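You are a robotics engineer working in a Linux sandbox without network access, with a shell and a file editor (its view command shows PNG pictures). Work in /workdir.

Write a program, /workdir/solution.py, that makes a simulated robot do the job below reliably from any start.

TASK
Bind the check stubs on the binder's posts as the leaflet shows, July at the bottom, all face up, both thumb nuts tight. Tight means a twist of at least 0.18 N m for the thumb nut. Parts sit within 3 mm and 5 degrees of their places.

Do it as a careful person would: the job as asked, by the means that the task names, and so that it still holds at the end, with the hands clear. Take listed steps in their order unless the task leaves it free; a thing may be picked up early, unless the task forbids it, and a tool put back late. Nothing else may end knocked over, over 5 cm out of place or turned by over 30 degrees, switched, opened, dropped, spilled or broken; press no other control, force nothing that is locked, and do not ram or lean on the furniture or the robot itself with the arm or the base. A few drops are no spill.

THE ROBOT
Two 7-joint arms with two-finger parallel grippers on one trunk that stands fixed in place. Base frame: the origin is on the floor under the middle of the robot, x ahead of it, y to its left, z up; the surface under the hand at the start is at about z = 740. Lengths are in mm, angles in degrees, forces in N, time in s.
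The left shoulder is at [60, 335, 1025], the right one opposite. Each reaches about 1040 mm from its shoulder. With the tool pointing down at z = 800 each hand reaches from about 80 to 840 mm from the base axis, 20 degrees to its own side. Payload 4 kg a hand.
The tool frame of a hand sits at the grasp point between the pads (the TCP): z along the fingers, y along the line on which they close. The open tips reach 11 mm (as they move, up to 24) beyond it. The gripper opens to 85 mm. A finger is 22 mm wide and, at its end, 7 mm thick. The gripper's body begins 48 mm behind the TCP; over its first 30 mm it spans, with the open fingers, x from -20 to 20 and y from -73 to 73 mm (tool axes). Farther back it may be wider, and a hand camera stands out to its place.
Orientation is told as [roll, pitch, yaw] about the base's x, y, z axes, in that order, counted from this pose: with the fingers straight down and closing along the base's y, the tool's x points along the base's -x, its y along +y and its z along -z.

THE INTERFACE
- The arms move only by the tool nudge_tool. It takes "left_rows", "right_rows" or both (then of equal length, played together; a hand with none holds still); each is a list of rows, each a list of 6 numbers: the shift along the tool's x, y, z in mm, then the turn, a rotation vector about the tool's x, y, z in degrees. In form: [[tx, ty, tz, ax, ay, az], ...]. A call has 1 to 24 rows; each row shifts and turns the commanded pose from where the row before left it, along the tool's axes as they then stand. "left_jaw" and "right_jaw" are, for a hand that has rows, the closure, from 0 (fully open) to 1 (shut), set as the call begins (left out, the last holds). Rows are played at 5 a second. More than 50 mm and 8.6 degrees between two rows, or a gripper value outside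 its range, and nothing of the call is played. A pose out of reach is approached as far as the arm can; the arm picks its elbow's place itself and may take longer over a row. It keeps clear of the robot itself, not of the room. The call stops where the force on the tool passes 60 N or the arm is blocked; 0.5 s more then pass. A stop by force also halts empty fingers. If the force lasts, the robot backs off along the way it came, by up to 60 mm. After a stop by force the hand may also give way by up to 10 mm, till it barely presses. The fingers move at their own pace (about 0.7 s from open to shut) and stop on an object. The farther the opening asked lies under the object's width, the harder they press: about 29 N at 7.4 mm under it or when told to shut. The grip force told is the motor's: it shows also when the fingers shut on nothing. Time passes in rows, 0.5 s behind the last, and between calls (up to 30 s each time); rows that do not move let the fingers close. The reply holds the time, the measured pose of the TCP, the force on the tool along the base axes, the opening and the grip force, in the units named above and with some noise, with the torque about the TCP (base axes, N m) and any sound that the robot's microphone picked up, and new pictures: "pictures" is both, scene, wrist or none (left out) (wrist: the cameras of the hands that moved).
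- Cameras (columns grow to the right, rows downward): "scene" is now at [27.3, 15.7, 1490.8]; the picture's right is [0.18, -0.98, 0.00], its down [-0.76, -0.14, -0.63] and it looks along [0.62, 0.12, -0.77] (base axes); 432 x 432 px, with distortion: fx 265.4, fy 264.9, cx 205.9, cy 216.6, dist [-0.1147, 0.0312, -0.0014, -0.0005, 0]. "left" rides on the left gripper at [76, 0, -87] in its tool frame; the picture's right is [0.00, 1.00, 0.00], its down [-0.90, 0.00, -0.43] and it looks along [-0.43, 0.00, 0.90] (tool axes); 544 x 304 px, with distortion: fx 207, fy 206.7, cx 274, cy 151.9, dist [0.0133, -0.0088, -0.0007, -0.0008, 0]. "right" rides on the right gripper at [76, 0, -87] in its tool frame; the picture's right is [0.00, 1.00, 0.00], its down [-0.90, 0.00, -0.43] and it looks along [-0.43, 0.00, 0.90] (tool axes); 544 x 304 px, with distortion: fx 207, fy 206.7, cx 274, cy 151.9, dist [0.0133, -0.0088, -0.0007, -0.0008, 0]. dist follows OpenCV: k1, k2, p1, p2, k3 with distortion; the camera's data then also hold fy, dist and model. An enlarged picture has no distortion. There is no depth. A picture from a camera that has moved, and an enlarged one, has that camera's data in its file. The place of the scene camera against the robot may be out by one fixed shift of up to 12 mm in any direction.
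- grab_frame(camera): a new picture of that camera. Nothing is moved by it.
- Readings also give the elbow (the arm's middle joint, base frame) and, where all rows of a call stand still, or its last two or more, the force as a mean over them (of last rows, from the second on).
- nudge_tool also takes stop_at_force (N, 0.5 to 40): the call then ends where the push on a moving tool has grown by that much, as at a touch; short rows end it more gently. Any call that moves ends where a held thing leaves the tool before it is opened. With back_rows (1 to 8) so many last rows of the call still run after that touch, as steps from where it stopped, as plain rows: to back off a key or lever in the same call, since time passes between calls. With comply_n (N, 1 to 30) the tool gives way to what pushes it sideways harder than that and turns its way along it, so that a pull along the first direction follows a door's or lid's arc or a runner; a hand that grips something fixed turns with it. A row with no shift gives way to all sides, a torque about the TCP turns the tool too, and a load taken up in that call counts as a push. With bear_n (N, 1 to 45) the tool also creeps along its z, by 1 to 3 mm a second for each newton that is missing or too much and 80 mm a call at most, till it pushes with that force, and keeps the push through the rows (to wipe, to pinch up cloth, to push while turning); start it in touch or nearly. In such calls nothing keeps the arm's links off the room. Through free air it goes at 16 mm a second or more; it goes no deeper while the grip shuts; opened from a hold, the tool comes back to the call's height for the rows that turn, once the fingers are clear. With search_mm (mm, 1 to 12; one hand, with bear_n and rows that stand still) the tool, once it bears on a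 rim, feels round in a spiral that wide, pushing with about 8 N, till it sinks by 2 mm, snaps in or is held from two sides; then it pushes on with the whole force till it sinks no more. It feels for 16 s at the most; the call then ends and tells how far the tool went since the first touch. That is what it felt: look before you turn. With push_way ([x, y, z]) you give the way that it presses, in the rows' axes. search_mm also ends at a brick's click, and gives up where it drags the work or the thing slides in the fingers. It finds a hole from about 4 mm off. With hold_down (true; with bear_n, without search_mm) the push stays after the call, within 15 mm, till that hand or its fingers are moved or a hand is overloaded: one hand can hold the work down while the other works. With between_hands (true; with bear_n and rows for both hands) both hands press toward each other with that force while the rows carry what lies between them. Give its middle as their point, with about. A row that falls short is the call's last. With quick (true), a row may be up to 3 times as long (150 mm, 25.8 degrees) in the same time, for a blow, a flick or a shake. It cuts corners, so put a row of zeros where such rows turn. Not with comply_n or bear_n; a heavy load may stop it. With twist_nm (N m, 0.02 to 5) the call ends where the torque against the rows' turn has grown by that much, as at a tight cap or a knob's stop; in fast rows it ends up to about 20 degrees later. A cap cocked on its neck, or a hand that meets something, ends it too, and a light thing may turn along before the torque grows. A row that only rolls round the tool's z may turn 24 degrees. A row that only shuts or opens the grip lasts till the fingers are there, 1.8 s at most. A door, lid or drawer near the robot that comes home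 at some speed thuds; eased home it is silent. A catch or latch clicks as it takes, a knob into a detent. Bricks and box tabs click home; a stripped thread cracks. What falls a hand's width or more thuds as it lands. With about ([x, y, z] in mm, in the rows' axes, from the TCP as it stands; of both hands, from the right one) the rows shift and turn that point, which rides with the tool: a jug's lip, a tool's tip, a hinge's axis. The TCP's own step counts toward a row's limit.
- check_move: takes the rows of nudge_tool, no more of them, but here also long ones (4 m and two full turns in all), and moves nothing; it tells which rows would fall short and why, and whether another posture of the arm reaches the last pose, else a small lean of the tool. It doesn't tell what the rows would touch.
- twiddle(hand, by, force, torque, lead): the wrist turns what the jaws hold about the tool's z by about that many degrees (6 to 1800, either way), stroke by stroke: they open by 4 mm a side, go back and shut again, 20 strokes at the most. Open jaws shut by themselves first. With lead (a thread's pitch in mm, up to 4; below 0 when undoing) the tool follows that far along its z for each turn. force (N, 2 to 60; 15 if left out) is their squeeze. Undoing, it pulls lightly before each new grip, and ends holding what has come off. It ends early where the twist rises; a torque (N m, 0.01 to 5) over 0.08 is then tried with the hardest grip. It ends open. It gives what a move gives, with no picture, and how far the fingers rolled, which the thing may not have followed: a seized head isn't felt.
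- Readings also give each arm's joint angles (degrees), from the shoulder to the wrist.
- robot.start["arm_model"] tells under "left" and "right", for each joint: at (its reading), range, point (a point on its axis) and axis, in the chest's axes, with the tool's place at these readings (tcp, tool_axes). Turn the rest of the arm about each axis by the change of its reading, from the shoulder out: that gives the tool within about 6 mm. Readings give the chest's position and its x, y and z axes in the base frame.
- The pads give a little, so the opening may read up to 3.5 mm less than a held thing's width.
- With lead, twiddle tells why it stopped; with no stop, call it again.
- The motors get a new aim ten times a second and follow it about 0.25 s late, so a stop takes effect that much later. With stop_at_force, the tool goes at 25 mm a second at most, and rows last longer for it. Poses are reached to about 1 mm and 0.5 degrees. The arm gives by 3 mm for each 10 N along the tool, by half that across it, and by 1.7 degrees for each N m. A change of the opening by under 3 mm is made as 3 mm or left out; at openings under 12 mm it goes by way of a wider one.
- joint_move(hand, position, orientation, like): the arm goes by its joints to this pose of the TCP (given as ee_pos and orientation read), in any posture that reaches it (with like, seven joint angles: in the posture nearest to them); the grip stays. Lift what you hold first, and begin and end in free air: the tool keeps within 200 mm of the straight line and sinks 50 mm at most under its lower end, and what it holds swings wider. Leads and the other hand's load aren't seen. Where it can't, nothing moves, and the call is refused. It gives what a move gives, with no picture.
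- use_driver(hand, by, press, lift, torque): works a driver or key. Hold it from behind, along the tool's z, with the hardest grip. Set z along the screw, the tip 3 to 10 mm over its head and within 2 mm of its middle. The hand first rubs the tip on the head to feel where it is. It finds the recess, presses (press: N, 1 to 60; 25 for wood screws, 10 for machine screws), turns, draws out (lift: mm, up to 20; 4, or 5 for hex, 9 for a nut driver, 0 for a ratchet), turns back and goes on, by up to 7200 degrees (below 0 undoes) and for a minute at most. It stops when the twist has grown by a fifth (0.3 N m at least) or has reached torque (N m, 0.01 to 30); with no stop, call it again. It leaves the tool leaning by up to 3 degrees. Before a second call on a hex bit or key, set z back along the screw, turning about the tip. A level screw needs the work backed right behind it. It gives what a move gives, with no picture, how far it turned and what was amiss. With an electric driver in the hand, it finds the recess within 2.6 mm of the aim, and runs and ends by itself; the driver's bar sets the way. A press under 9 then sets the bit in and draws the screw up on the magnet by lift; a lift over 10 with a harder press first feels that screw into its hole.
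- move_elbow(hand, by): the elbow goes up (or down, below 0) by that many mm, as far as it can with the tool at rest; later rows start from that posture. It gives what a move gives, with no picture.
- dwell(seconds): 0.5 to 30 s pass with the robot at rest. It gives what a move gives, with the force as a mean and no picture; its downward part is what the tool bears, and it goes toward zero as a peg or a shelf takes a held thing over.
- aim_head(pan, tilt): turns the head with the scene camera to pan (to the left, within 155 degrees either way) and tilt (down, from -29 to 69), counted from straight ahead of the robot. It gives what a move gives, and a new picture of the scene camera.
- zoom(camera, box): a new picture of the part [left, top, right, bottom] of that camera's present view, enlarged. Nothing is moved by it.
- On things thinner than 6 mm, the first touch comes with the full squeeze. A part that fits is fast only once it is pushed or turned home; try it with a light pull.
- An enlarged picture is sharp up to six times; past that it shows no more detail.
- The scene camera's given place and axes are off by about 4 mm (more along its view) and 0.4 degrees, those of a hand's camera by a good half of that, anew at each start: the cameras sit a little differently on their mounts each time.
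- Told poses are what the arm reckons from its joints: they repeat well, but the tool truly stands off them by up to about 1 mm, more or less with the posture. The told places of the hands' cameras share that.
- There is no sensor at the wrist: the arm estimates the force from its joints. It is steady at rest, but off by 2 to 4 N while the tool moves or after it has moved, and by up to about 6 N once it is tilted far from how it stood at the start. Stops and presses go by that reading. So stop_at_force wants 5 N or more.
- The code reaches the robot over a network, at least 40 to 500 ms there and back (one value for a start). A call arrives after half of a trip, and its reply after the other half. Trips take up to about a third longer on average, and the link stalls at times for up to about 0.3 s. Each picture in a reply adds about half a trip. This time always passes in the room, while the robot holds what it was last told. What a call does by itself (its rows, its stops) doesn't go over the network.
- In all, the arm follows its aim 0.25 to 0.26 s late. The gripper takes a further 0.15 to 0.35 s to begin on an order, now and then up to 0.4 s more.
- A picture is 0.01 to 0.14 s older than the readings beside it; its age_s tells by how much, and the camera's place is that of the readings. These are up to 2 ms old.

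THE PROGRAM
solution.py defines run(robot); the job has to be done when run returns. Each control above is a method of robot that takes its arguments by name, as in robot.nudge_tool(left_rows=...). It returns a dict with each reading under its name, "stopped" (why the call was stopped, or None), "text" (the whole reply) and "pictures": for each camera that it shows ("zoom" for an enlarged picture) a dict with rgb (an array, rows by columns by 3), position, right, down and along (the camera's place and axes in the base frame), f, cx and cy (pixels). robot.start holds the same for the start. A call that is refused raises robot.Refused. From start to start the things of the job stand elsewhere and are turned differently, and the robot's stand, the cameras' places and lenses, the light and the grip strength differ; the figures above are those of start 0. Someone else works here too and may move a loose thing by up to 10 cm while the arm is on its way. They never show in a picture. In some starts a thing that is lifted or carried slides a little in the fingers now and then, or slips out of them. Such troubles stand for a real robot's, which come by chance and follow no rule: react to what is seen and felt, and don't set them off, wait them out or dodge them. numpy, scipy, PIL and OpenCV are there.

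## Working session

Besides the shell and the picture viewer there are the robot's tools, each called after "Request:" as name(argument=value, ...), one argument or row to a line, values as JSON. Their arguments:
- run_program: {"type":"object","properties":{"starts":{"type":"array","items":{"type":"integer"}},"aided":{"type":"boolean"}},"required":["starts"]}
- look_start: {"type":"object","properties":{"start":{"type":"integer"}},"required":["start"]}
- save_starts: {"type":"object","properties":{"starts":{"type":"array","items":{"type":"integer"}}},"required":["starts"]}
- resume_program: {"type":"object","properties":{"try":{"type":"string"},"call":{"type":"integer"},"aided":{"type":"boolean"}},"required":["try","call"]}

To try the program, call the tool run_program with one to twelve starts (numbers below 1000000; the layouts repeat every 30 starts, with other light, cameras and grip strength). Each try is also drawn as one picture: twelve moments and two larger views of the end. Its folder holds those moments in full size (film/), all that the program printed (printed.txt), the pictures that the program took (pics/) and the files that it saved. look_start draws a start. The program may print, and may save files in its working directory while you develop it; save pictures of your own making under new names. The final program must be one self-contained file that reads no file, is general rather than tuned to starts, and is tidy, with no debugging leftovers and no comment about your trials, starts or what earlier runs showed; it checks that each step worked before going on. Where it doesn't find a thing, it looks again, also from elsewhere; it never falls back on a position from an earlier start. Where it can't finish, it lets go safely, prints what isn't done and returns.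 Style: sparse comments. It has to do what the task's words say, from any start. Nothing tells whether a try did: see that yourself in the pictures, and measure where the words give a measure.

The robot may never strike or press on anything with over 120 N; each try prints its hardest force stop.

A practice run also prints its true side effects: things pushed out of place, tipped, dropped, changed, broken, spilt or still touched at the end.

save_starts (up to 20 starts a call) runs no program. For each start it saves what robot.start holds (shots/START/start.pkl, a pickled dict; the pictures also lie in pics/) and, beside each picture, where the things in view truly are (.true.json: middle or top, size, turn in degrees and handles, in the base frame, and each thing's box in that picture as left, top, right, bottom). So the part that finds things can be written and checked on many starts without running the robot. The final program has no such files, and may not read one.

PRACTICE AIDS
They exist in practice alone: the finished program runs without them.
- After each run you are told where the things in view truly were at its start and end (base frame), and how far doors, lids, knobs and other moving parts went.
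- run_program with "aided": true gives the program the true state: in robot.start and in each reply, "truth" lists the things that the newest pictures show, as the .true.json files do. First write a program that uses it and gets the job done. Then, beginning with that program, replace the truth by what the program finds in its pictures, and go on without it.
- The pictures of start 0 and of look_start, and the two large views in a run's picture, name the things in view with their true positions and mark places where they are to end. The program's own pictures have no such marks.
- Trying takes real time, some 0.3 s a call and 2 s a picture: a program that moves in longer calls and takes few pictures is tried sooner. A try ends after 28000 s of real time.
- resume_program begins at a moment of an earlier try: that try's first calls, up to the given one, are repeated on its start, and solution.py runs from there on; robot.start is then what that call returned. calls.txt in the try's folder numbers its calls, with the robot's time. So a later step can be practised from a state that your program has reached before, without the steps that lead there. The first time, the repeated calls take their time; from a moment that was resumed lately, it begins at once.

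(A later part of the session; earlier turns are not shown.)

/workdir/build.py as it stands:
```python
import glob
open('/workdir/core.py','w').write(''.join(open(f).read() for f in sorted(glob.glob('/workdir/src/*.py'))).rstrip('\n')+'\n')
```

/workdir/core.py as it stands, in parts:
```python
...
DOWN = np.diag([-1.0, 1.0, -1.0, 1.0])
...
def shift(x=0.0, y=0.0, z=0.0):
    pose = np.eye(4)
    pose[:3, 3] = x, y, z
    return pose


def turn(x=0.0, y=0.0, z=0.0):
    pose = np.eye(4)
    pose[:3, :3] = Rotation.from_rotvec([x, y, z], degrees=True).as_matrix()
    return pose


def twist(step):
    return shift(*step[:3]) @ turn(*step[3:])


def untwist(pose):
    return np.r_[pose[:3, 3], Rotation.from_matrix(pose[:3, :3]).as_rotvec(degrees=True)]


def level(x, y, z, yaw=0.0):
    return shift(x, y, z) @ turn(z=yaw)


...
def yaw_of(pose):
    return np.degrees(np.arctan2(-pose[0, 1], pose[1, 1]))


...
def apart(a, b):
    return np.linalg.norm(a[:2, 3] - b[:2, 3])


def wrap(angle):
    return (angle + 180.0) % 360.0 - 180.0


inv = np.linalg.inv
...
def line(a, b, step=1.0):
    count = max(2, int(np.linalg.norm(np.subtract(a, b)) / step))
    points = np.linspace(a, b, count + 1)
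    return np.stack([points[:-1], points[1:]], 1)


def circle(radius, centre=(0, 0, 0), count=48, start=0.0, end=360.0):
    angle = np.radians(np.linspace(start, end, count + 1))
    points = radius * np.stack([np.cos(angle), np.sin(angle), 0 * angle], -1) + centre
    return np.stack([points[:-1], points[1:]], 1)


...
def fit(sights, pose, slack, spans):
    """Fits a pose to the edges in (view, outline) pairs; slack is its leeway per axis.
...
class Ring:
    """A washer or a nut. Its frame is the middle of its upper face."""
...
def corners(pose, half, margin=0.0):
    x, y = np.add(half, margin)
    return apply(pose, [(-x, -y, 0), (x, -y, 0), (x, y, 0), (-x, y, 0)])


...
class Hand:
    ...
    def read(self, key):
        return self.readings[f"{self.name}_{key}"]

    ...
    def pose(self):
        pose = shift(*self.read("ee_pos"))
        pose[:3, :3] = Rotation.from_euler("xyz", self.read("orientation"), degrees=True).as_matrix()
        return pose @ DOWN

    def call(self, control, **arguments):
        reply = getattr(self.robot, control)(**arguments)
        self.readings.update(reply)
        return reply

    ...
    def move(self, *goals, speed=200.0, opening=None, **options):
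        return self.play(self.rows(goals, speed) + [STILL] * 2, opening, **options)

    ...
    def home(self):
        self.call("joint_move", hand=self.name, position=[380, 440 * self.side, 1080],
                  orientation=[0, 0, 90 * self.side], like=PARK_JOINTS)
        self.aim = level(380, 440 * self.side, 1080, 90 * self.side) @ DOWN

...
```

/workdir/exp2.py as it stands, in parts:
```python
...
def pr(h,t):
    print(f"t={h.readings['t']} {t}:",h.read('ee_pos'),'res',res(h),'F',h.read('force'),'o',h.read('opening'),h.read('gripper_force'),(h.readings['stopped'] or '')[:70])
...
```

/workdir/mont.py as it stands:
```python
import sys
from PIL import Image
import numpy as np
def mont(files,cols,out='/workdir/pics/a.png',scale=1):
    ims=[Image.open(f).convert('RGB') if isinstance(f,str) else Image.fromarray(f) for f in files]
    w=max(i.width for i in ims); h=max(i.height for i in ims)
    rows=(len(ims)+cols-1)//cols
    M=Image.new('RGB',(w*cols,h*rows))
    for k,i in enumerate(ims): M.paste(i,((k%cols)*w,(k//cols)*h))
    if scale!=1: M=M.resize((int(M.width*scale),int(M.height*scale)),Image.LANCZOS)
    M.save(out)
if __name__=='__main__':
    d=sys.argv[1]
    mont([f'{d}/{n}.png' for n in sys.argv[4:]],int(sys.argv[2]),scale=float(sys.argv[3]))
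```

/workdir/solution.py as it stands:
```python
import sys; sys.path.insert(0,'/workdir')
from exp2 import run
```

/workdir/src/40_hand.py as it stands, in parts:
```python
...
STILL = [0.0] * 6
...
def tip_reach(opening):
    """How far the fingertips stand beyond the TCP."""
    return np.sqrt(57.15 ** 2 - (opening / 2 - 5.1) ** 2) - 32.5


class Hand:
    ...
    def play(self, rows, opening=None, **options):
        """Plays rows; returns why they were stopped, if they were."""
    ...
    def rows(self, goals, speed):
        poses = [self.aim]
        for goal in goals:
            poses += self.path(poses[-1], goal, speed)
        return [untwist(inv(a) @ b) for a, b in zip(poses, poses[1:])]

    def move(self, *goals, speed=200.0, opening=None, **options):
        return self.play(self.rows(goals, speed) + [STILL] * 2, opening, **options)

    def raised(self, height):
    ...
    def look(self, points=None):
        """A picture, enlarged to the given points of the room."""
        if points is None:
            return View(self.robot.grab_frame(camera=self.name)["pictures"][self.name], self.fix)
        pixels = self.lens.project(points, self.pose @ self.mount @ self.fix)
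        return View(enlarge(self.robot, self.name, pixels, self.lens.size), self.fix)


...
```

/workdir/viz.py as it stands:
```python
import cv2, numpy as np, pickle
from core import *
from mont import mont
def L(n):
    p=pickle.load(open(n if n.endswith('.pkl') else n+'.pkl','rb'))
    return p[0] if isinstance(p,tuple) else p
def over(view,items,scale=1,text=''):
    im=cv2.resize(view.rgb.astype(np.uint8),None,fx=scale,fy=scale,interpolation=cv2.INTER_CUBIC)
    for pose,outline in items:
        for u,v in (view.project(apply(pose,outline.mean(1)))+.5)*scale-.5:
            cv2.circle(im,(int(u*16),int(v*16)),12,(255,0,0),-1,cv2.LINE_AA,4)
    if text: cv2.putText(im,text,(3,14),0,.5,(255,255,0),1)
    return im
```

```bash
cd /workdir; grep -E "hover|near|low|home|held c|calib|mount" runs/009_start0/printed.txt | cut -c1-125 | head -44; python3 -c "
import glob
from mont import mont
f=sorted(glob.glob('runs/009_start0/*washer*.png')+glob.glob('runs/009_start0/*nut*.png'))
mont(f,3,scale=1)"
```

```text
t=3.5 home: [379.7, 440.2, 1080.0] res [-0.2, 0.3, 0.0, 0.2, 0.1, 0.1] F [1.7, -0.6, 0.5] o 85.0 0.1 
t=6.4 home: [380.1, -440.0, 1079.8] res [0.0, 0.1, 0.2, 0.1, -0.1, 0.1] F [1.3, 2.2, -1.5] o 85.0 0.1 
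calib [-0.17, -0.61, -4.3, -0.01, 0.07, 0.0, 529.51, 79.72, -113.53] max 0.12236709278889824
  true mount [ 78.66  -0.2  -89.18]
calib [1.95, 0.34, 0.31, -0.09, -0.29, -0.12, 531.23, 78.7, -113.09] max 0.17698125313173801
  true mount [ 74.91   1.18 -86.24]
t=62.4 hover: [516.4, 86.5, 875.2] res [0.57, -0.97, 0.3, -0.1, 0.0, -0.16] F [1.9, 0.4, -1.0] o 53.8 28.5 
   held change [0.42, 1.52, 0.24, -0.0, 0.34, 0.46] 0.91
t=64.1 near: [515.4, 87.7, 866.3] res [0.85, -0.82, -0.05, 0.0, 0.0, -0.11] F [-2.2, 1.1, -1.2] o 53.8 28.3 
t=68.0 low: [516.2, 87.3, 845.8] res [-0.0, 0.0, 0.0, 0.0, -0.0, 0.0] F [1.6, -0.9, -1.0] o 53.8 27.9 stopped in row 6 (right
t=90.0 hover: [514.2, 87.1, 875.4] res [-0.05, 0.49, 1.1, -0.3, 0.0, -0.09] F [0.2, 0.1, 0.6] o 53.8 28.2 
   held change [0.04, -1.07, -0.21, -0.0, 0.22, 0.15] 0.95
t=91.8 near: [514.5, 87.1, 867.2] res [-0.13, 1.36, 0.52, -0.0, 0.0, -0.24] F [1.0, 0.0, 0.3] o 53.8 28.1 
t=97.9 low: [514.7, 87.2, 783.9] res [-0.31, 1.21, 0.31, 0.1, 0.0, -0.24] F [-1.2, 0.0, 1.3] o 53.8 28.0 
t=120.2 hover: [514.8, 86.4, 876.9] res [-0.18, -0.93, -0.7, -0.0, -0.0, 0.24] F [0.5, 0.7, -0.7] o 53.8 28.3 
   held change [-0.48, 0.13, 0.15, -0.0, 0.3, 0.08] 0.91
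t=121.9 near: [513.9, 86.7, 868.0] res [0.22, -1.75, -0.95, -0.0, 0.0, 0.16] F [1.1, -0.1, -1.8] o 53.8 28.6 
t=127.7 low: [514.9, 86.5, 794.7] res [0.42, -0.75, -0.15, -0.0, -0.0, 0.16] F [1.9, 0.2, 0.1] o 53.8 28.3 
t=149.5 hover: [513.3, 89.8, 867.5] res [-1.07, 1.21, 1.7, -0.1, -0.3, -0.28] F [-0.2, 0.0, 2.1] o 53.8 17.5 
   held change [0.51, -1.62, -0.35, -0.0, 0.38, 0.03] 0.94
t=151.2 near: [515.0, 89.5, 859.3] res [-1.03, 1.18, 1.27, -0.0, 0.0, -0.3] F [-0.3, 0.1, 1.0] o 53.8 17.4 
t=155.0 low: [515.3, 89.4, 839.9] res [-0.0, -0.0, 0.0, 0.0, -0.0, 0.0] F [0.7, 1.4, 1.0] o 53.8 16.4 stopped in row 5 (left 
t=176.1 hover: [514.8, 85.9, 876.4] res [0.48, 0.21, 0.0, -0.2, -0.1, 0.38] F [0.4, -1.1, 0.5] o 53.8 28.6 
   held change [0.35, 0.17, -0.22, 0.0, 0.3, -0.06] 0.92
t=177.7 near: [514.7, 86.1, 867.3] res [0.66, 0.26, 0.32, 0.0, -0.0, 0.44] F [1.3, -0.4, 1.1] o 53.8 27.7 
t=183.1 low: [514.5, 86.1, 808.2] res [0.73, 0.45, -0.08, 0.0, -0.0, 0.44] F [0.9, -0.4, -0.5] o 53.8 27.8 
t=204.8 hover: [516.5, 86.6, 875.4] res [0.36, 0.36, 0.3, -0.3, -0.2, 0.35] F [0.9, 1.1, -1.2] o 53.8 28.1 
   held change [0.21, 0.71, -0.14, -0.0, 0.3, 0.09] 0.9
t=206.5 near: [515.7, 86.8, 866.4] res [-0.02, 0.32, 0.44, -0.3, -0.2, 0.26] F [1.3, 0.0, -2.4] o 53.8 28.3 
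t=211.4 low: [516.0, 86.5, 817.8] res [-0.18, 0.71, 0.54, -0.2, -0.3, 0.06] F [-0.2, 2.6, -2.0] o 53.8 28.0 
t=232.7 hover: [513.0, 86.6, 875.6] res [1.28, 0.91, -0.1, -0.2, -0.0, 0.35] F [-0.1, -0.4, 1.9] o 53.8 28.3 
   held change [-0.17, -1.14, -0.6, -0.0, 0.25, -0.44] 0.9
t=234.3 near: [514.0, 86.0, 866.7] res [1.26, 0.94, 0.4, 0.0, -0.0, 0.29] F [0.0, -1.1, 1.5] o 53.8 28.1 
t=238.2 low: [513.9, 86.3, 847.8] res [0.0, 0.0, 0.0, -0.0, 0.0, 0.0] F [0.5, 0.0, 1.0] o 53.8 27.9 stopped in row 5 (left ha
t=259.5 hover: [516.5, 84.9, 871.1] res [-0.11, 0.64, 0.01, -0.3, 0.1, 0.45] F [-1.0, 2.6, 0.0] o 53.8 19.2 
   held change [-0.08, 0.97, -0.15, 0.0, -0.07, 0.09] 0.92
t=261.1 near: [515.4, 84.8, 862.5] res [-0.52, 0.73, -0.25, -0.4, 0.19, 0.36] F [0.5, -0.3, -1.3] o 53.8 19.4 
t=265.6 low: [515.6, 85.2, 840.5] res [-0.09, 0.79, -2.75, -0.5, 0.2, 0.26] F [-2.6, -0.9, 4.0] o 53.8 17.3 
t=288.4 hover: [515.5, 87.3, 871.6] res [-0.14, -0.72, -0.8, -0.3, -0.1, 0.09] F [0.9, 0.8, 0.5] o 56.2 19.3 
   held change [-0.49, -0.73, -0.69, 0.0, 0.11, -0.06] 0.94
t=290.1 near: [516.0, 87.0, 862.9] res [-0.58, -0.48, -0.42, -0.4, 0.2, 0.15] F [0.8, 0.3, 0.9] o 56.2 19.0 
t=293.9 low: [516.1, 87.0, 843.7] res [-0.63, -0.54, -3.72, -0.2, -0.4, -0.06] F [-0.5, 1.5, 6.8] o 56.2 19.0 
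t=319.1 hover: [545.3, 117.1, 879.4] res [0.25, -0.76, -0.2, -0.1, -0.3, -0.12] F [0.2, -0.6, 1.8] o 20.7 28.7 
   held change [1.23, 1.46, 0.65, -0.05, -0.06, 0.0] 0.96
```

View /workdir/pics/a.png

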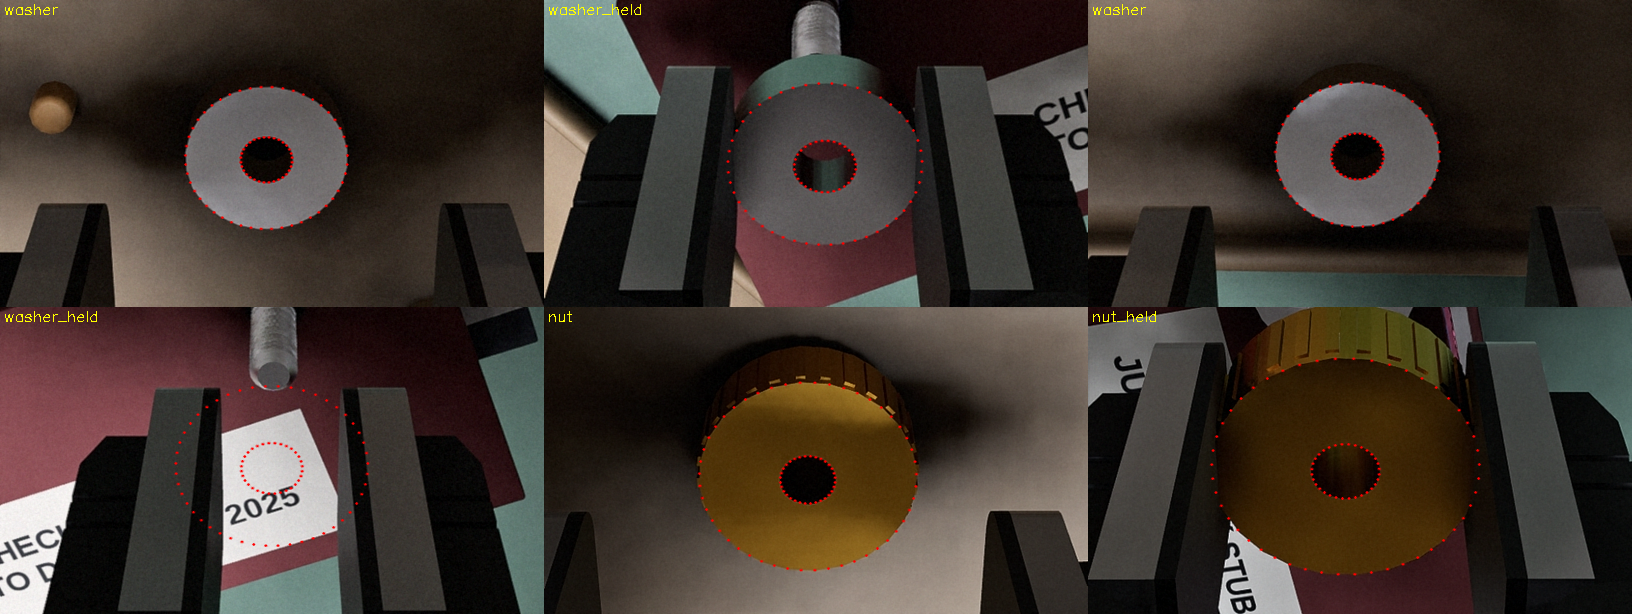

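```bash
cd /workdir; cat > exp3.py <<'E'
from exp1 import *
def run(robot):
    rd=dict(robot.start); H={n:Hand(robot,rd,n) for n in ('left','right')}
    for h in H.values(): h.home()
    h=H['right']; rng=np.random.default_rng(0)
    C=level(480,40,900,-120)@DOWN
    h.move(C); h.aim=h.pose; h.move(C); h.move(C); A0=h.aim.copy(); log=[]
    def rec(tag):
        r=untwist(h.pose@inv(h.aim)@shift(*h.aim[:3,3]))
        e=h.pose[:3,3]-h.aim[:3,3]
        log.append((tag,*e,*r[3:],*h.read('force')))
    for i in range(14):
        h.move(shift(*rng.uniform(-1,1,2),6*(i%2))@A0,speed=50); rec('plain')
    for i in range(14):
        g=shift(*rng.uniform(-1,1,2),0)@A0
        h.move(shift(3,3,3)@g,g,speed=50); rec('via')
    for i in range(14):
        g=shift(*rng.uniform(-1,1,2),0)@A0
        h.move(shift(0,0,8)@g,g,speed=200); rec('updown')
    for i in range(8):
        g=shift(*rng.uniform(-1,1,2),0)@A0
        h.move(g,speed=200); h.call('dwell',seconds=3); rec('wait')
    h.move(shift(z=10)@A0,A0)
    for i in range(10):
        h.move(shift(z=-4*(i+1))@A0,speed=10,stop_at_force=10); rec('descend')
    tags=[]
    for l in log:
        if l[0] not in tags: tags.append(l[0])
    np.set_printoptions(precision=2,suppress=True,linewidth=200)
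    for t in tags:
        a=np.array([l[1:] for l in log if l[0]==t]); print(t,'mean',a.mean(0),'\n   sd',a.std(0)); print('   x',a[:,0],'\n   y',a[:,1],'\n   z',a[:,2])
E
echo "import sys; sys.path.insert(0,'/workdir')
from exp3 import run" > solution.py
```

```text
(no output)
```

Request:
run_program(
  starts=[0],
)

```text
start 0: the program ran to its end; ended at 131 s after 74 calls; force stops 0; side effects: none; picture: runs/010_start0/film.png
truly, at the start (base frame, mm): binder back middle [516.0, 87.0, 790.0], turned -113.0 degrees; july stub bundle middle [473.0, -256.0, 757.0], turned -84.0 degrees; august stub bundle middle [368.0, 445.0, 757.0], turned -91.0 degrees; september stub bundle middle [371.0, -108.0, 757.0], turned -88.0 degrees; third quarter divider middle [457.0, 283.0, 753.0], turned -88.0 degrees; october stub bundle middle [460.0, 443.0, 757.0], turned -90.0 degrees; november stub bundle middle [381.0, -262.0, 757.0], turned -87.0 degrees; december stub bundle middle [365.0, 291.0, 757.0], turned -94.0 degrees; fourth quarter divider middle [464.0, -108.0, 753.0], turned -84.0 degrees; binder cover middle [552.0, 441.0, 754.0], turned -91.0 degrees; post washer middle [555.0, 354.0, 747.0], turned 99.0 degrees; post washer middle [591.0, 381.0, 747.0], turned -2.0 degrees; thumb nut middle [556.0, -117.0, 751.0], turned 94.0 degrees; thumb nut middle [559.0, -239.0, 751.0], turned -163.0 degrees; right stub tray middle [468.0, -182.0, 746.0], turned -86.0 degrees; left stub tray middle [458.0, 363.0, 746.0], turned -91.0 degrees
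truly, at the end (base frame, mm): binder back middle [516.0, 87.0, 790.0], turned -113.0 degrees; july stub bundle middle [473.0, -256.0, 757.0], turned -84.0 degrees; august stub bundle middle [368.0, 445.0, 757.0], turned -91.0 degrees; september stub bundle middle [371.0, -108.0, 757.0], turned -88.0 degrees; third quarter divider middle [457.0, 283.0, 753.0], turned -88.0 degrees; october stub bundle middle [460.0, 443.0, 757.0], turned -90.0 degrees; november stub bundle middle [381.0, -262.0, 757.0], turned -87.0 degrees; december stub bundle middle [365.0, 291.0, 757.0], turned -94.0 degrees; fourth quarter divider middle [464.0, -108.0, 753.0], turned -84.0 degrees; binder cover middle [552.0, 441.0, 754.0], turned -91.0 degrees; post washer middle [555.0, 354.0, 747.0], turned 99.0 degrees; post washer middle [591.0, 381.0, 747.0], turned -2.0 degrees; thumb nut middle [556.0, -117.0, 751.0], turned 94.0 degrees; thumb nut middle [559.0, -239.0, 751.0], turned -163.0 degrees; right stub tray middle [468.0, -182.0, 746.0], turned -86.0 degrees; binder leaflet middle [771.0, 78.0, 873.0], turned -85.0 degrees
plain mean [-0.05  0.1   0.16 -0.1  -0.17  0.03  1.05  1.49 -0.14] 
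   sd [0.23 0.33 0.18 0.   0.   0.05 0.85 0.65 0.86]
   x [-0.07  0.22  0.47  0.09 -0.09 -0.03 -0.21 -0.26 -0.23 -0.3   0.24 -0.34 -0.03 -0.19] 
   y [-0.54 -0.03 -0.03  0.24 -0.07  0.29 -0.07  0.65 -0.18 -0.15  0.65  0.61  0.03  0.04] 
   z [ 0.   0.4 -0.1  0.3  0.1  0.   0.2  0.   0.2  0.2  0.3  0.6  0.   0.1]
via mean [ 0.16 -0.05  0.26  0.27  0.07  0.1   0.86  0.85 -0.45] 
   sd [0.28 0.27 0.25 0.   0.   0.   0.73 0.58 1.15]
   x [-0.17  0.02  0.13  0.55  0.53 -0.07  0.56  0.01 -0.08  0.15  0.13  0.13 -0.25  0.63] 
   y [ 0.1   0.12 -0.54 -0.22 -0.18 -0.32 -0.24 -0.18  0.32 -0.15  0.23 -0.28  0.18  0.4 ] 
   z [ 0.4  0.5  0.   0.7  0.1 -0.1  0.2 -0.2  0.5  0.5  0.3  0.4  0.1  0.2]
updown mean [ 0.09 -0.08  0.22  0.27  0.07  0.1   1.13  0.97 -0.31] 
   sd [0.25 0.28 0.28 0.   0.   0.   1.06 0.91 0.77]
   x [ 0.4  -0.16 -0.21  0.12  0.1   0.2   0.37  0.44  0.22 -0.3  -0.34  0.1   0.08  0.24] 
   y [ 0.21  0.3   0.   -0.26 -0.54 -0.18 -0.51 -0.45  0.09  0.05  0.11  0.18 -0.29  0.23] 
   z [ 0.   0.4  0.4  0.4  0.5  0.4  0.1  0.5  0.6 -0.1  0.3  0.1 -0.2 -0.3]
wait mean [ 0.2  -0.06 -0.19  0.27  0.07  0.1   0.79  0.81  0.28] 
   sd [0.25 0.18 0.16 0.   0.   0.   0.79 0.5  0.82]
   x [ 0.47 -0.12  0.17  0.05  0.37  0.34  0.5  -0.18] 
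   y [ 0.33 -0.06  0.04 -0.24 -0.23 -0.11 -0.25  0.06] 
   z [-0.3 -0.3 -0.1  0.2 -0.2 -0.3 -0.2 -0.3]
descend mean [ 0.09  0.33  0.7   0.27  0.07  0.1   1.22  0.9  -0.14] 
   sd [0.22 0.11 0.3  0.   0.   0.   0.59 1.01 0.78]
   x [ 0.2  0.   0.3  0.1 -0.1  0.2  0.2  0.4 -0.4  0. ] 
   y [0.5 0.3 0.3 0.4 0.4 0.3 0.4 0.4 0.2 0.1] 
   z [0.7 0.3 0.6 0.5 0.8 0.2 0.7 1.1 0.9 1.2]
```

```bash
cd /workdir; python3 - <<'E'
import numpy as np,re
np.set_printoptions(precision=2,suppress=True,linewidth=200)
txt=open('runs/010_start0/printed.txt').read()
rng=np.random.default_rng(0)
xs=[np.array(s.split(),float) for s in re.findall(r' x \[(.*?)\]',txt)]
ys=[np.array(s.split(),float) for s in re.findall(r' y \[(.*?)\]',txt)]
for k,n in enumerate([14,14,14,8]):
    c=np.array([rng.uniform(-1,1,2) for _ in range(n)])
    o=np.argsort(c[:,0]); print('cmd x',c[o,0],'\ngot x',(c[:,0]+xs[k])[o])
    o=np.argsort(c[:,1]); print('cmd y',c[o,1],'\ngot y',(c[:,1]+ys[k])[o])
E
```

```text
cmd x [-0.94 -0.92 -0.4   0.09  0.21  0.23  0.27  0.34  0.46  0.63  0.63  0.71  0.73  0.99] 
got x [-0.7 -0.7 -0.7 -0.   0.3  0.2  0.2  0.   0.2  1.1  0.6  0.5  0.5  0.8]
cmd y [-0.99 -0.97 -0.93 -0.75 -0.65 -0.46 -0.23 -0.15  0.08  0.29  0.46  0.83  0.87  0.96] 
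got y [-0.7 -1.  -1.  -0.1  0.  -1.  -0.2 -0.3 -0.1  0.9  0.7  0.8  0.8  1. ]
cmd x [-0.83 -0.73 -0.55 -0.33 -0.22 -0.03  0.05  0.14  0.19  0.37  0.38  0.57  0.75  0.87] 
got x [-0.7 -0.6 -0.4  0.3 -0.3  0.5  0.6  0.7  0.2  0.2  0.4  0.7  0.5  0.8]
cmd y [-0.88 -0.7  -0.52 -0.38 -0.36 -0.32 -0.28 -0.22  0.25  0.3   0.44  0.67  0.78  0.78] 
got y [-0.7 -0.3 -0.8 -0.6 -0.6 -0.5 -0.6 -0.1  0.1  0.4 -0.1  0.9  0.6  1.1]
cmd x [-0.82 -0.6  -0.54 -0.4  -0.27 -0.19 -0.12 -0.1  -0.    0.06  0.24  0.26  0.52  0.9 ] 
got x [-0.7 -0.4 -0.7 -0.3  0.1 -0.4  0.1  0.3 -0.3  0.3 -0.1  0.7  0.6  1. ]
cmd y [-0.9  -0.79 -0.6  -0.15 -0.08 -0.01  0.16  0.34  0.57  0.59  0.85  0.88  0.91  0.99] 
got y [-0.6 -1.3 -0.6 -0.1  0.1 -0.3 -0.1 -0.2  0.8  0.8  0.4  0.7  1.   1.1]
cmd x [-0.97 -0.77 -0.7  -0.17  0.42  0.78  0.85  0.96] 
got x [-0.6 -0.6 -0.2  0.3  0.3  0.6  0.9  1.3]
cmd y [0.46 0.47 0.64 0.73 0.86 0.91 0.94 0.95] 
got y [0.5 0.8 0.7 0.5 0.8 0.8 0.7 0.7]
```

```bash
cd /workdir; cat > exp3.py <<'E'
from exp1 import *
def run(robot):
    rd=dict(robot.start); H={n:Hand(robot,rd,n) for n in ('left','right')}
    for h in H.values(): h.home()
    h=H['right']; rng=np.random.default_rng(0)
    C=level(480,40,900,-120)@DOWN
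    h.move(C); h.aim=h.pose; h.move(C); h.move(C); A0=h.aim.copy(); log=[]
    def rec(tag): log.append((tag,h.aim.copy(),h.pose,h.read('joint angles')))
    for i in range(70):
        h.move(shift(*rng.uniform(-1.5,1.5,3))@A0,speed=50); rec('plain')
    for i in range(20):
        h.move(A0@turn(z=i*0.12),speed=50); rec('yaw')
    for i in range(20):
        h.move(A0@turn(x=i*0.12),speed=50); rec('roll')
    pickle.dump(log,open('log.pkl','wb'))
E

```

```text
(no output)
```

Request:
run_program(
  starts=[0],
)

```text
start 0: the program ran to its end; ended at 154 s after 115 calls; force stops 0; side effects: none; picture: runs/011_start0/film.png
truly, at the start (base frame, mm): binder back middle [516.0, 87.0, 790.0], turned -113.0 degrees; july stub bundle middle [473.0, -256.0, 757.0], turned -84.0 degrees; august stub bundle middle [368.0, 445.0, 757.0], turned -91.0 degrees; september stub bundle middle [371.0, -108.0, 757.0], turned -88.0 degrees; third quarter divider middle [457.0, 283.0, 753.0], turned -88.0 degrees; october stub bundle middle [460.0, 443.0, 757.0], turned -90.0 degrees; november stub bundle middle [381.0, -262.0, 757.0], turned -87.0 degrees; december stub bundle middle [365.0, 291.0, 757.0], turned -94.0 degrees; fourth quarter divider middle [464.0, -108.0, 753.0], turned -84.0 degrees; binder cover middle [552.0, 441.0, 754.0], turned -91.0 degrees; post washer middle [555.0, 354.0, 747.0], turned 99.0 degrees; post washer middle [591.0, 381.0, 747.0], turned -2.0 degrees; thumb nut middle [556.0, -117.0, 751.0], turned 94.0 degrees; thumb nut middle [559.0, -239.0, 751.0], turned -163.0 degrees; right stub tray middle [468.0, -182.0, 746.0], turned -86.0 degrees; left stub tray middle [458.0, 363.0, 746.0], turned -91.0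 degrees
truly, at the end (base frame, mm): binder back middle [516.0, 87.0, 790.0], turned -113.0 degrees; july stub bundle middle [473.0, -256.0, 757.0], turned -84.0 degrees; august stub bundle middle [368.0, 445.0, 757.0], turned -91.0 degrees; september stub bundle middle [371.0, -108.0, 757.0], turned -88.0 degrees; third quarter divider middle [457.0, 283.0, 753.0], turned -88.0 degrees; october stub bundle middle [460.0, 443.0, 757.0], turned -90.0 degrees; november stub bundle middle [381.0, -262.0, 757.0], turned -87.0 degrees; december stub bundle middle [365.0, 291.0, 757.0], turned -94.0 degrees; fourth quarter divider middle [464.0, -108.0, 753.0], turned -84.0 degrees; binder cover middle [552.0, 441.0, 754.0], turned -91.0 degrees; post washer middle [555.0, 354.0, 747.0], turned 99.0 degrees; post washer middle [591.0, 381.0, 747.0], turned -2.0 degrees; thumb nut middle [556.0, -117.0, 751.0], turned 94.0 degrees; thumb nut middle [559.0, -239.0, 751.0], turned -163.0 degrees; right stub tray middle [468.0, -182.0, 746.0], turned -86.0 degrees; binder leaflet middle [771.0, 78.0, 873.0], turned -85.0 degrees
```

```bash
cd /workdir; cat > t3.py <<'E'
from viz import *
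log=pickle.load(open('runs/011_start0/log.pkl','rb'))
np.set_printoptions(precision=2,suppress=True,linewidth=220)
P=np.array([l[2][:3,3] for l in log if l[0]=='plain']); A=np.array([l[1][:3,3] for l in log if l[0]=='plain'])
print('err sd',(P-A).std(0),'mean',(P-A).mean(0))
# lattice search
best=[]
for a in range(0,180,2):
  for e in range(-60,61,4):
    d=np.array([np.cos(np.radians(a))*np.cos(np.radians(e)),np.sin(np.radians(a))*np.cos(np.radians(e)),np.sin(np.radians(e))])
    for per in np.arange(0.4,1.6,0.02):
        best.append((abs(np.exp(2j*np.pi*(P@d)/per).mean()),a,e,round(per,2)))
best.sort(reverse=True); seen=[]
for b in best:
    if all(abs(b[1]-s[1])>15 or abs(b[2]-s[2])>15 or abs(b[3]-s[3])>.25 for s in seen): seen.append(b); print(b)
    if len(seen)>5: break
print('z',[ (round(per,2).item(),round(abs(np.exp(2j*np.pi*P[:,2]/per).mean()),2).item()) for per in np.arange(.6,1.3,.1)])
print('yaw',np.array([yaw_of(l[2]) for l in log if l[0]=='yaw']))
print('roll',np.array([untwist(inv(log[0][1])@l[2])[3] for l in log if l[0]=='roll']))
print('J',np.array([l[3] for l in log[:8]]))
im=np.full((500,500,3),255,np.uint8); c=A.mean(0)
for p,a in zip(P,A):
    f=lambda q:tuple(int(v) for v in (250+(q-c)[:2]*120))
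    cv2.line(im,f(p),f(a),(200,200,200)); cv2.circle(im,f(p),4,(255,0,0),-1)
mont([im],1)
E
python3 t3.py
```

```text
err sd [0.3  0.29 0.3 ] mean [ 0.09 -0.    0.35]
(np.float64(0.36960182423789345), 168, 0, np.float64(0.4))
(np.float64(0.3690909464721107), 66, 28, np.float64(0.5))
(np.float64(0.3554438856070248), 100, 56, np.float64(0.6))
(np.float64(0.3553931860750707), 28, 20, np.float64(0.9))
(np.float64(0.3482077705227921), 142, -8, np.float64(0.46))
(np.float64(0.347990714178512), 92, -20, np.float64(0.5))
z [(0.6, 0.18), (0.7, 0.16), (0.8, 0.05), (0.9, 0.11), (1.0, 0.08), (1.1, 0.04), (1.2, 0.09)]
yaw [-120.  -120.  -120.  -120.3 -120.3 -120.3 -120.8 -120.8 -120.8 -120.8 -121.3 -121.3 -121.3 -121.3 -121.8 -121.8 -121.8 -121.8 -122.3 -122.3]
roll [0.3 0.3 0.3 0.3 0.3 0.7 1.  1.  1.  1.  1.4 1.4 1.7 1.7 1.7 1.7 2.1 2.1 2.1 2.4]
J [[ 23.2  45.9 -35.6  73.6  26.8  68.7   0. ]
 [ 23.5  45.8 -35.6  73.3  26.7  69.   -0.2]
 [ 23.4  46.  -35.5  73.2  26.8  68.9   0. ]
 [ 23.4  46.1 -35.5  73.1  26.8  68.9   0. ]
 [ 23.2  45.9 -35.5  73.2  26.7  69.    0.2]
 [ 23.5  45.9 -35.5  73.3  26.7  69.   -0.1]
 [ 23.3  45.9 -35.4  73.7  26.8  68.6  -0.1]
 [ 23.5  45.8 -35.5  73.4  26.7  68.9  -0.1]]
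```

View /workdir/pics/a.png

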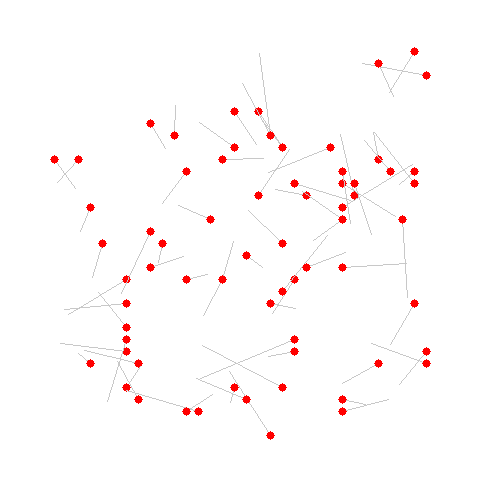

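```bash
cd /workdir; cat > t3.py <<'E'
from viz import *
log=pickle.load(open('runs/011_start0/log.pkl','rb'))
np.set_printoptions(precision=2,suppress=True,linewidth=220)
P=np.array([l[2][:3,3] for l in log if l[0]=='plain']); A=np.array([l[1][:3,3] for l in log if l[0]=='plain'])
R=log[0][1][:3,:3]
dm=np.diff(P,axis=0); dc=A[1:]-P[:-1]+(P-A).mean(0)
ims=[]
for M in (np.eye(3),R):
  for k in range(3):
    im=np.full((400,400,3),255,np.uint8)
    for t in range(-3,4): cv2.line(im,(200+t*60,0),(200+t*60,400),(220,220,220)); cv2.line(im,(0,200+t*60),(400,200+t*60),(220,220,220))
    for a,b in zip((dc@M)[:,k],(dm@M)[:,k]): cv2.circle(im,(int(200+a*60),int(200-b*60)),3,(255,0,0),-1)
    ims.append(im)
mont(ims,3)
e=P-A-(P-A).mean(0); d=np.diff(A,axis=0); n=d/np.linalg.norm(d,axis=1,keepdims=True)
al=(e[1:]*n).sum(1); print('along',al.mean(),al.std(),'perp',np.linalg.norm(e[1:]-al[:,None]*n,axis=1).mean()); print(np.sort(np.linalg.norm(e,axis=1)))
E
python3 t3.py
```

```text
along -0.12604410399257152 0.2812171158158325 perp 0.3756961887314621
[0.14 0.2  0.23 0.23 0.24 0.27 0.27 0.28 0.29 0.3  0.31 0.31 0.33 0.33 0.34 0.34 0.35 0.35 0.36 0.36 0.36 0.38 0.39 0.39 0.4  0.41 0.41 0.42 0.42 0.43 0.43 0.44 0.44 0.46 0.47 0.48 0.48 0.49 0.49 0.5  0.5  0.51 0.51
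 0.52 0.52 0.52 0.54 0.55 0.56 0.56 0.57 0.59 0.6  0.61 0.61 0.63 0.64 0.65 0.65 0.66 0.66 0.67 0.68 0.71 0.77 0.78 0.81 0.82 0.86 1.03]
```

View /workdir/pics/a.png

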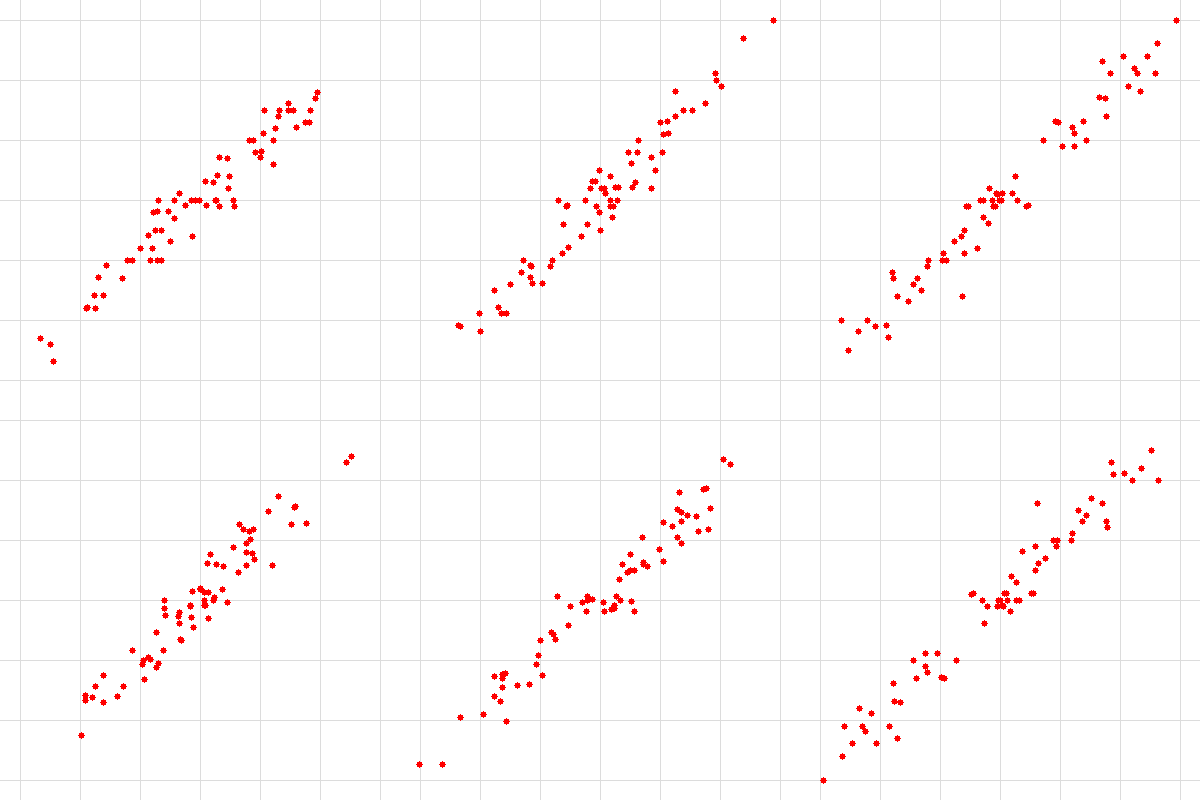

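```bash
cd /workdir
python3 - <<'E'
s=open('src/40_hand.py').read()
s=s.replace('''        return self.play(self.rows(goals, speed) + [STILL] * 2, opening, **options)
''','''        stopped = self.play(self.rows(goals, speed) + [STILL] * 2, opening, **options)
        miss = untwist(inv(self.aim) @ self.pose)
        self.aim = self.aim @ twist(miss * (1.0 if np.linalg.norm(miss[:3]) > 1.0 else 0.5))
        return stopped

    def settle(self, goal, tolerance=0.35, **options):
        """Moves until the tool reads within tolerance of the goal, sideways."""
        for _ in range(5):
            stopped = self.move(goal, speed=50, **options)
            if stopped or (apart(self.pose, goal) < tolerance and abs(wrap(yaw_of(self.pose) - yaw_of(goal))) < 0.35):
                return stopped
        return None
''')
open('src/40_hand.py','w').write(s)
E
python3 build.py
cat > exp4.py <<'E'
from exp2 import *
def txt(r): return ' | '.join(l for l in r['text'].split('\n') if not l.startswith(('left','chest','head','right_elbow','right_joint')))
def resume(robot,path):
    B,st=pickle.load(open(path,'rb'))
    robot.start['pictures']={n:robot.grab_frame(camera=n)['pictures'][n] for n in ('left','right')}
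    rd=dict(robot.start); H={n:Hand(robot,rd,n) for n in ('left','right')}
    for n,h in H.items(): h.mount,h.fix=st[n][:2]
    return B,H
def tru(robot,h):
    T=robot.grab_frame(camera='scene')['truth']+robot.grab_frame(camera='right')['truth']
    print('   ',{(t['name'],*t['centre'],t['yaw'],t['tilt']) for t in T if (t['name'] in('thumb nut','binder back','post washer') and t['centre'][2]>780)})
def run(robot):
    B,H=resume(robot,'/workdir/runs/009_start0/state.pkl'); h=H['right']; s=Ring('nut',13,14,3.3)
    h.move(shift(z=8)@h.pose)
    hold=shift(z=tip_reach(26)-12.5)@DOWN
    P=h.pose@hold; v=h.look(corners(P,s.half,4)); P,q=fit([(v,s.outline)],P,(3,3,3,2,2,0),(3,1.5,.8,.5,.3,.3)); print(u(inv(h.pose@hold)@P),q)
    hold=inv(h.pose)@level(*P[:3,3],yaw_of(P))
    goal=level(*(B@shift(-40))[:2,3],854,yaw_of(P))
    h.settle(shift(z=3)@goal@inv(hold)); pr(h,'near')
    h.move(shift(z=-12)@goal@inv(hold),speed=5,stop_at_force=6); pr(h,'enter'); print('nut bottom',(h.pose@hold)[2,3]-14)
    tru(robot,h)
    for i in range(4):
        r=h.call('twiddle',hand='right',by=720,lead=1.0,force=20); print(txt(r)); tru(robot,h)
E
echo "import sys; sys.path.insert(0,'/workdir')
from exp4 import run" > solution.py
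```

```text
(no output)
```

Request:
resume_program(
  try="009_start0",
  call=204,
  aided=true,
)

```text
start 0: the program ran to its end; ended at 624 s after 24 calls; force stops 0; side effects: none; picture: runs/012_start0/film.png
truly, at the start (base frame, mm): binder back middle [516.0, 87.0, 790.0], turned -113.0 degrees; july stub bundle middle [473.0, -256.0, 757.0], turned -84.0 degrees; august stub bundle middle [368.0, 445.0, 757.0], turned -91.0 degrees; september stub bundle middle [371.0, -108.0, 757.0], turned -88.0 degrees; third quarter divider middle [457.0, 283.0, 753.0], turned -88.0 degrees; october stub bundle middle [460.0, 443.0, 757.0], turned -90.0 degrees; november stub bundle middle [381.0, -262.0, 757.0], turned -87.0 degrees; december stub bundle middle [365.0, 291.0, 757.0], turned -94.0 degrees; fourth quarter divider middle [464.0, -108.0, 753.0], turned -84.0 degrees; binder cover middle [552.0, 441.0, 754.0], turned -91.0 degrees; post washer middle [555.0, 354.0, 747.0], turned 99.0 degrees; post washer middle [591.0, 381.0, 747.0], turned -2.0 degrees; thumb nut middle [556.0, -117.0, 751.0], turned 94.0 degrees; thumb nut middle [559.0, -239.0, 751.0], turned -163.0 degrees; right stub tray middle [468.0, -182.0, 746.0], turned -86.0 degrees; left stub tray middle [458.0, 363.0, 746.0], turned -91.0 degrees
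truly, at the end (base frame, mm): binder back middle [513.0, 146.0, 790.0], turned 156.0 degrees; july stub bundle middle [513.0, 145.0, 753.0], turned 156.0 degrees; august stub bundle middle [514.0, 146.0, 764.0], turned 156.0 degrees; september stub bundle middle [514.0, 146.0, 775.0], turned 156.0 degrees; third quarter divider middle [508.0, 148.0, 782.0], turned 156.0 degrees; october stub bundle middle [513.0, 146.0, 788.0], turned 156.0 degrees; november stub bundle middle [514.0, 145.0, 799.0], turned 156.0 degrees; december stub bundle middle [513.0, 145.0, 810.0], turned 156.0 degrees; fourth quarter divider middle [508.0, 148.0, 816.0], turned 156.0 degrees; binder cover middle [513.0, 145.0, 819.0], turned 156.0 degrees; post washer middle [544.0, 115.0, 824.0], turned 146.0 degrees; post washer middle [592.0, 381.0, 747.0], turned -7.0 degrees; thumb nut middle [543.0, 115.0, 834.0], turned 151.0 degrees; thumb nut middle [559.0, -239.0, 751.0], turned -163.0 degrees; binder leaflet middle [771.0, 78.0, 873.0], turned -85.0 degrees; left stub tray middle [459.0, 364.0, 746.0], turned -91.0 degrees
[-0.83, 1.01, -0.18, -0.16, 0.75, -0.0] 0.9322912096977234
t=390.7 near: [545.5, 116.3, 868.7] res [-0.18, 0.15, 0.04, -0.0, 0.05, -0.0] F [1.4, 0.2, 0.1] o 26.1 28.1 
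t=394.6 enter: [545.8, 116.7, 858.5] res [0.0, 0.0, 0.0, 0.0, -0.0, -0.0] F [1.1, 0.7, 0.4] o 26.1 28.2 stopped in row 16 (right hand): the force on the tool changed by as mu
nut bottom 832.7195921118183
    {('thumb nut', 546.0, 119.0, 840.0, -28.0, 0), ('binder back', 516.0, 88.0, 790.0, -113.0, 0), ('post washer', 547.0, 119.0, 825.0, -124.0, 0)}
t: 444.2 | right_ee_pos: [547.4, 117.1, 857.1] | right_orientation: [-0.8, 0.2, 56.4] | right_force: [1.4, 1.3, 0.5] | right_mean force: [1.22, 1.22, 0.47] | right_moment: [-0.12, 0.31, 0.03] | right_opening: 38.6 | right_gripper_force: 0.1 | fingers rolled: 720.0 | strokes: 5
    {('binder back', 517.0, 87.0, 790.0, -114.0, 0), ('post washer', 548.0, 118.0, 825.0, -125.0, 0), ('thumb nut', 548.0, 118.0, 838.0, -28.0, 0)}
t: 503.4 | right_ee_pos: [547.2, 116.7, 855.6] | right_orientation: [-0.4, 0.8, 56.0] | right_force: [0.0, 1.0, 0.5] | right_mean force: [-0.1, 0.97, 0.47] | right_moment: [-0.07, 0.01, 0.09] | right_opening: 39.8 | right_gripper_force: 0.0 | fingers rolled: 720.0 | strokes: 5
    {('thumb nut', 548.0, 118.0, 836.0, -23.0, 0), ('post washer', 548.0, 118.0, 825.0, -124.0, 0), ('binder back', 517.0, 88.0, 790.0, -114.0, 0)}
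t: 563.0 | right_ee_pos: [548.0, 116.7, 853.8] | right_orientation: [0.3, 0.9, 55.8] | right_force: [2.7, 2.0, -0.7] | right_mean force: [2.51, 1.81, -0.57] | right_moment: [-0.28, 0.46, -0.05] | right_opening: 38.2 | right_gripper_force: 0.1 | fingers rolled: 720.0 | strokes: 5
    {('thumb nut', 548.0, 118.0, 834.0, -11.0, 0), ('post washer', 548.0, 118.0, 824.0, -124.0, 0), ('binder back', 517.0, 88.0, 790.0, -114.0, 0)}
t: 623.6 | right_ee_pos: [544.6, 115.6, 853.3] | right_orientation: [-1.2, -0.6, -57.9] | right_force: [0.6, 0.9, -1.9] | right_mean force: [0.9, 0.81, -0.99] | right_moment: [-0.14, 0.11, -0.03] | right_opening: 36.7 | right_gripper_force: 0.2 | fingers rolled: 234.0 | strokes: 7 | stopped: it turns too hard, or the strokes slip, at about 0.38 N m
    {('binder back', 513.0, 146.0, 790.0, 156.0, 0), ('thumb nut', 543.0, 115.0, 834.0, 151.0, 0), ('post washer', 544.0, 115.0, 824.0, 146.0, 0)}
```

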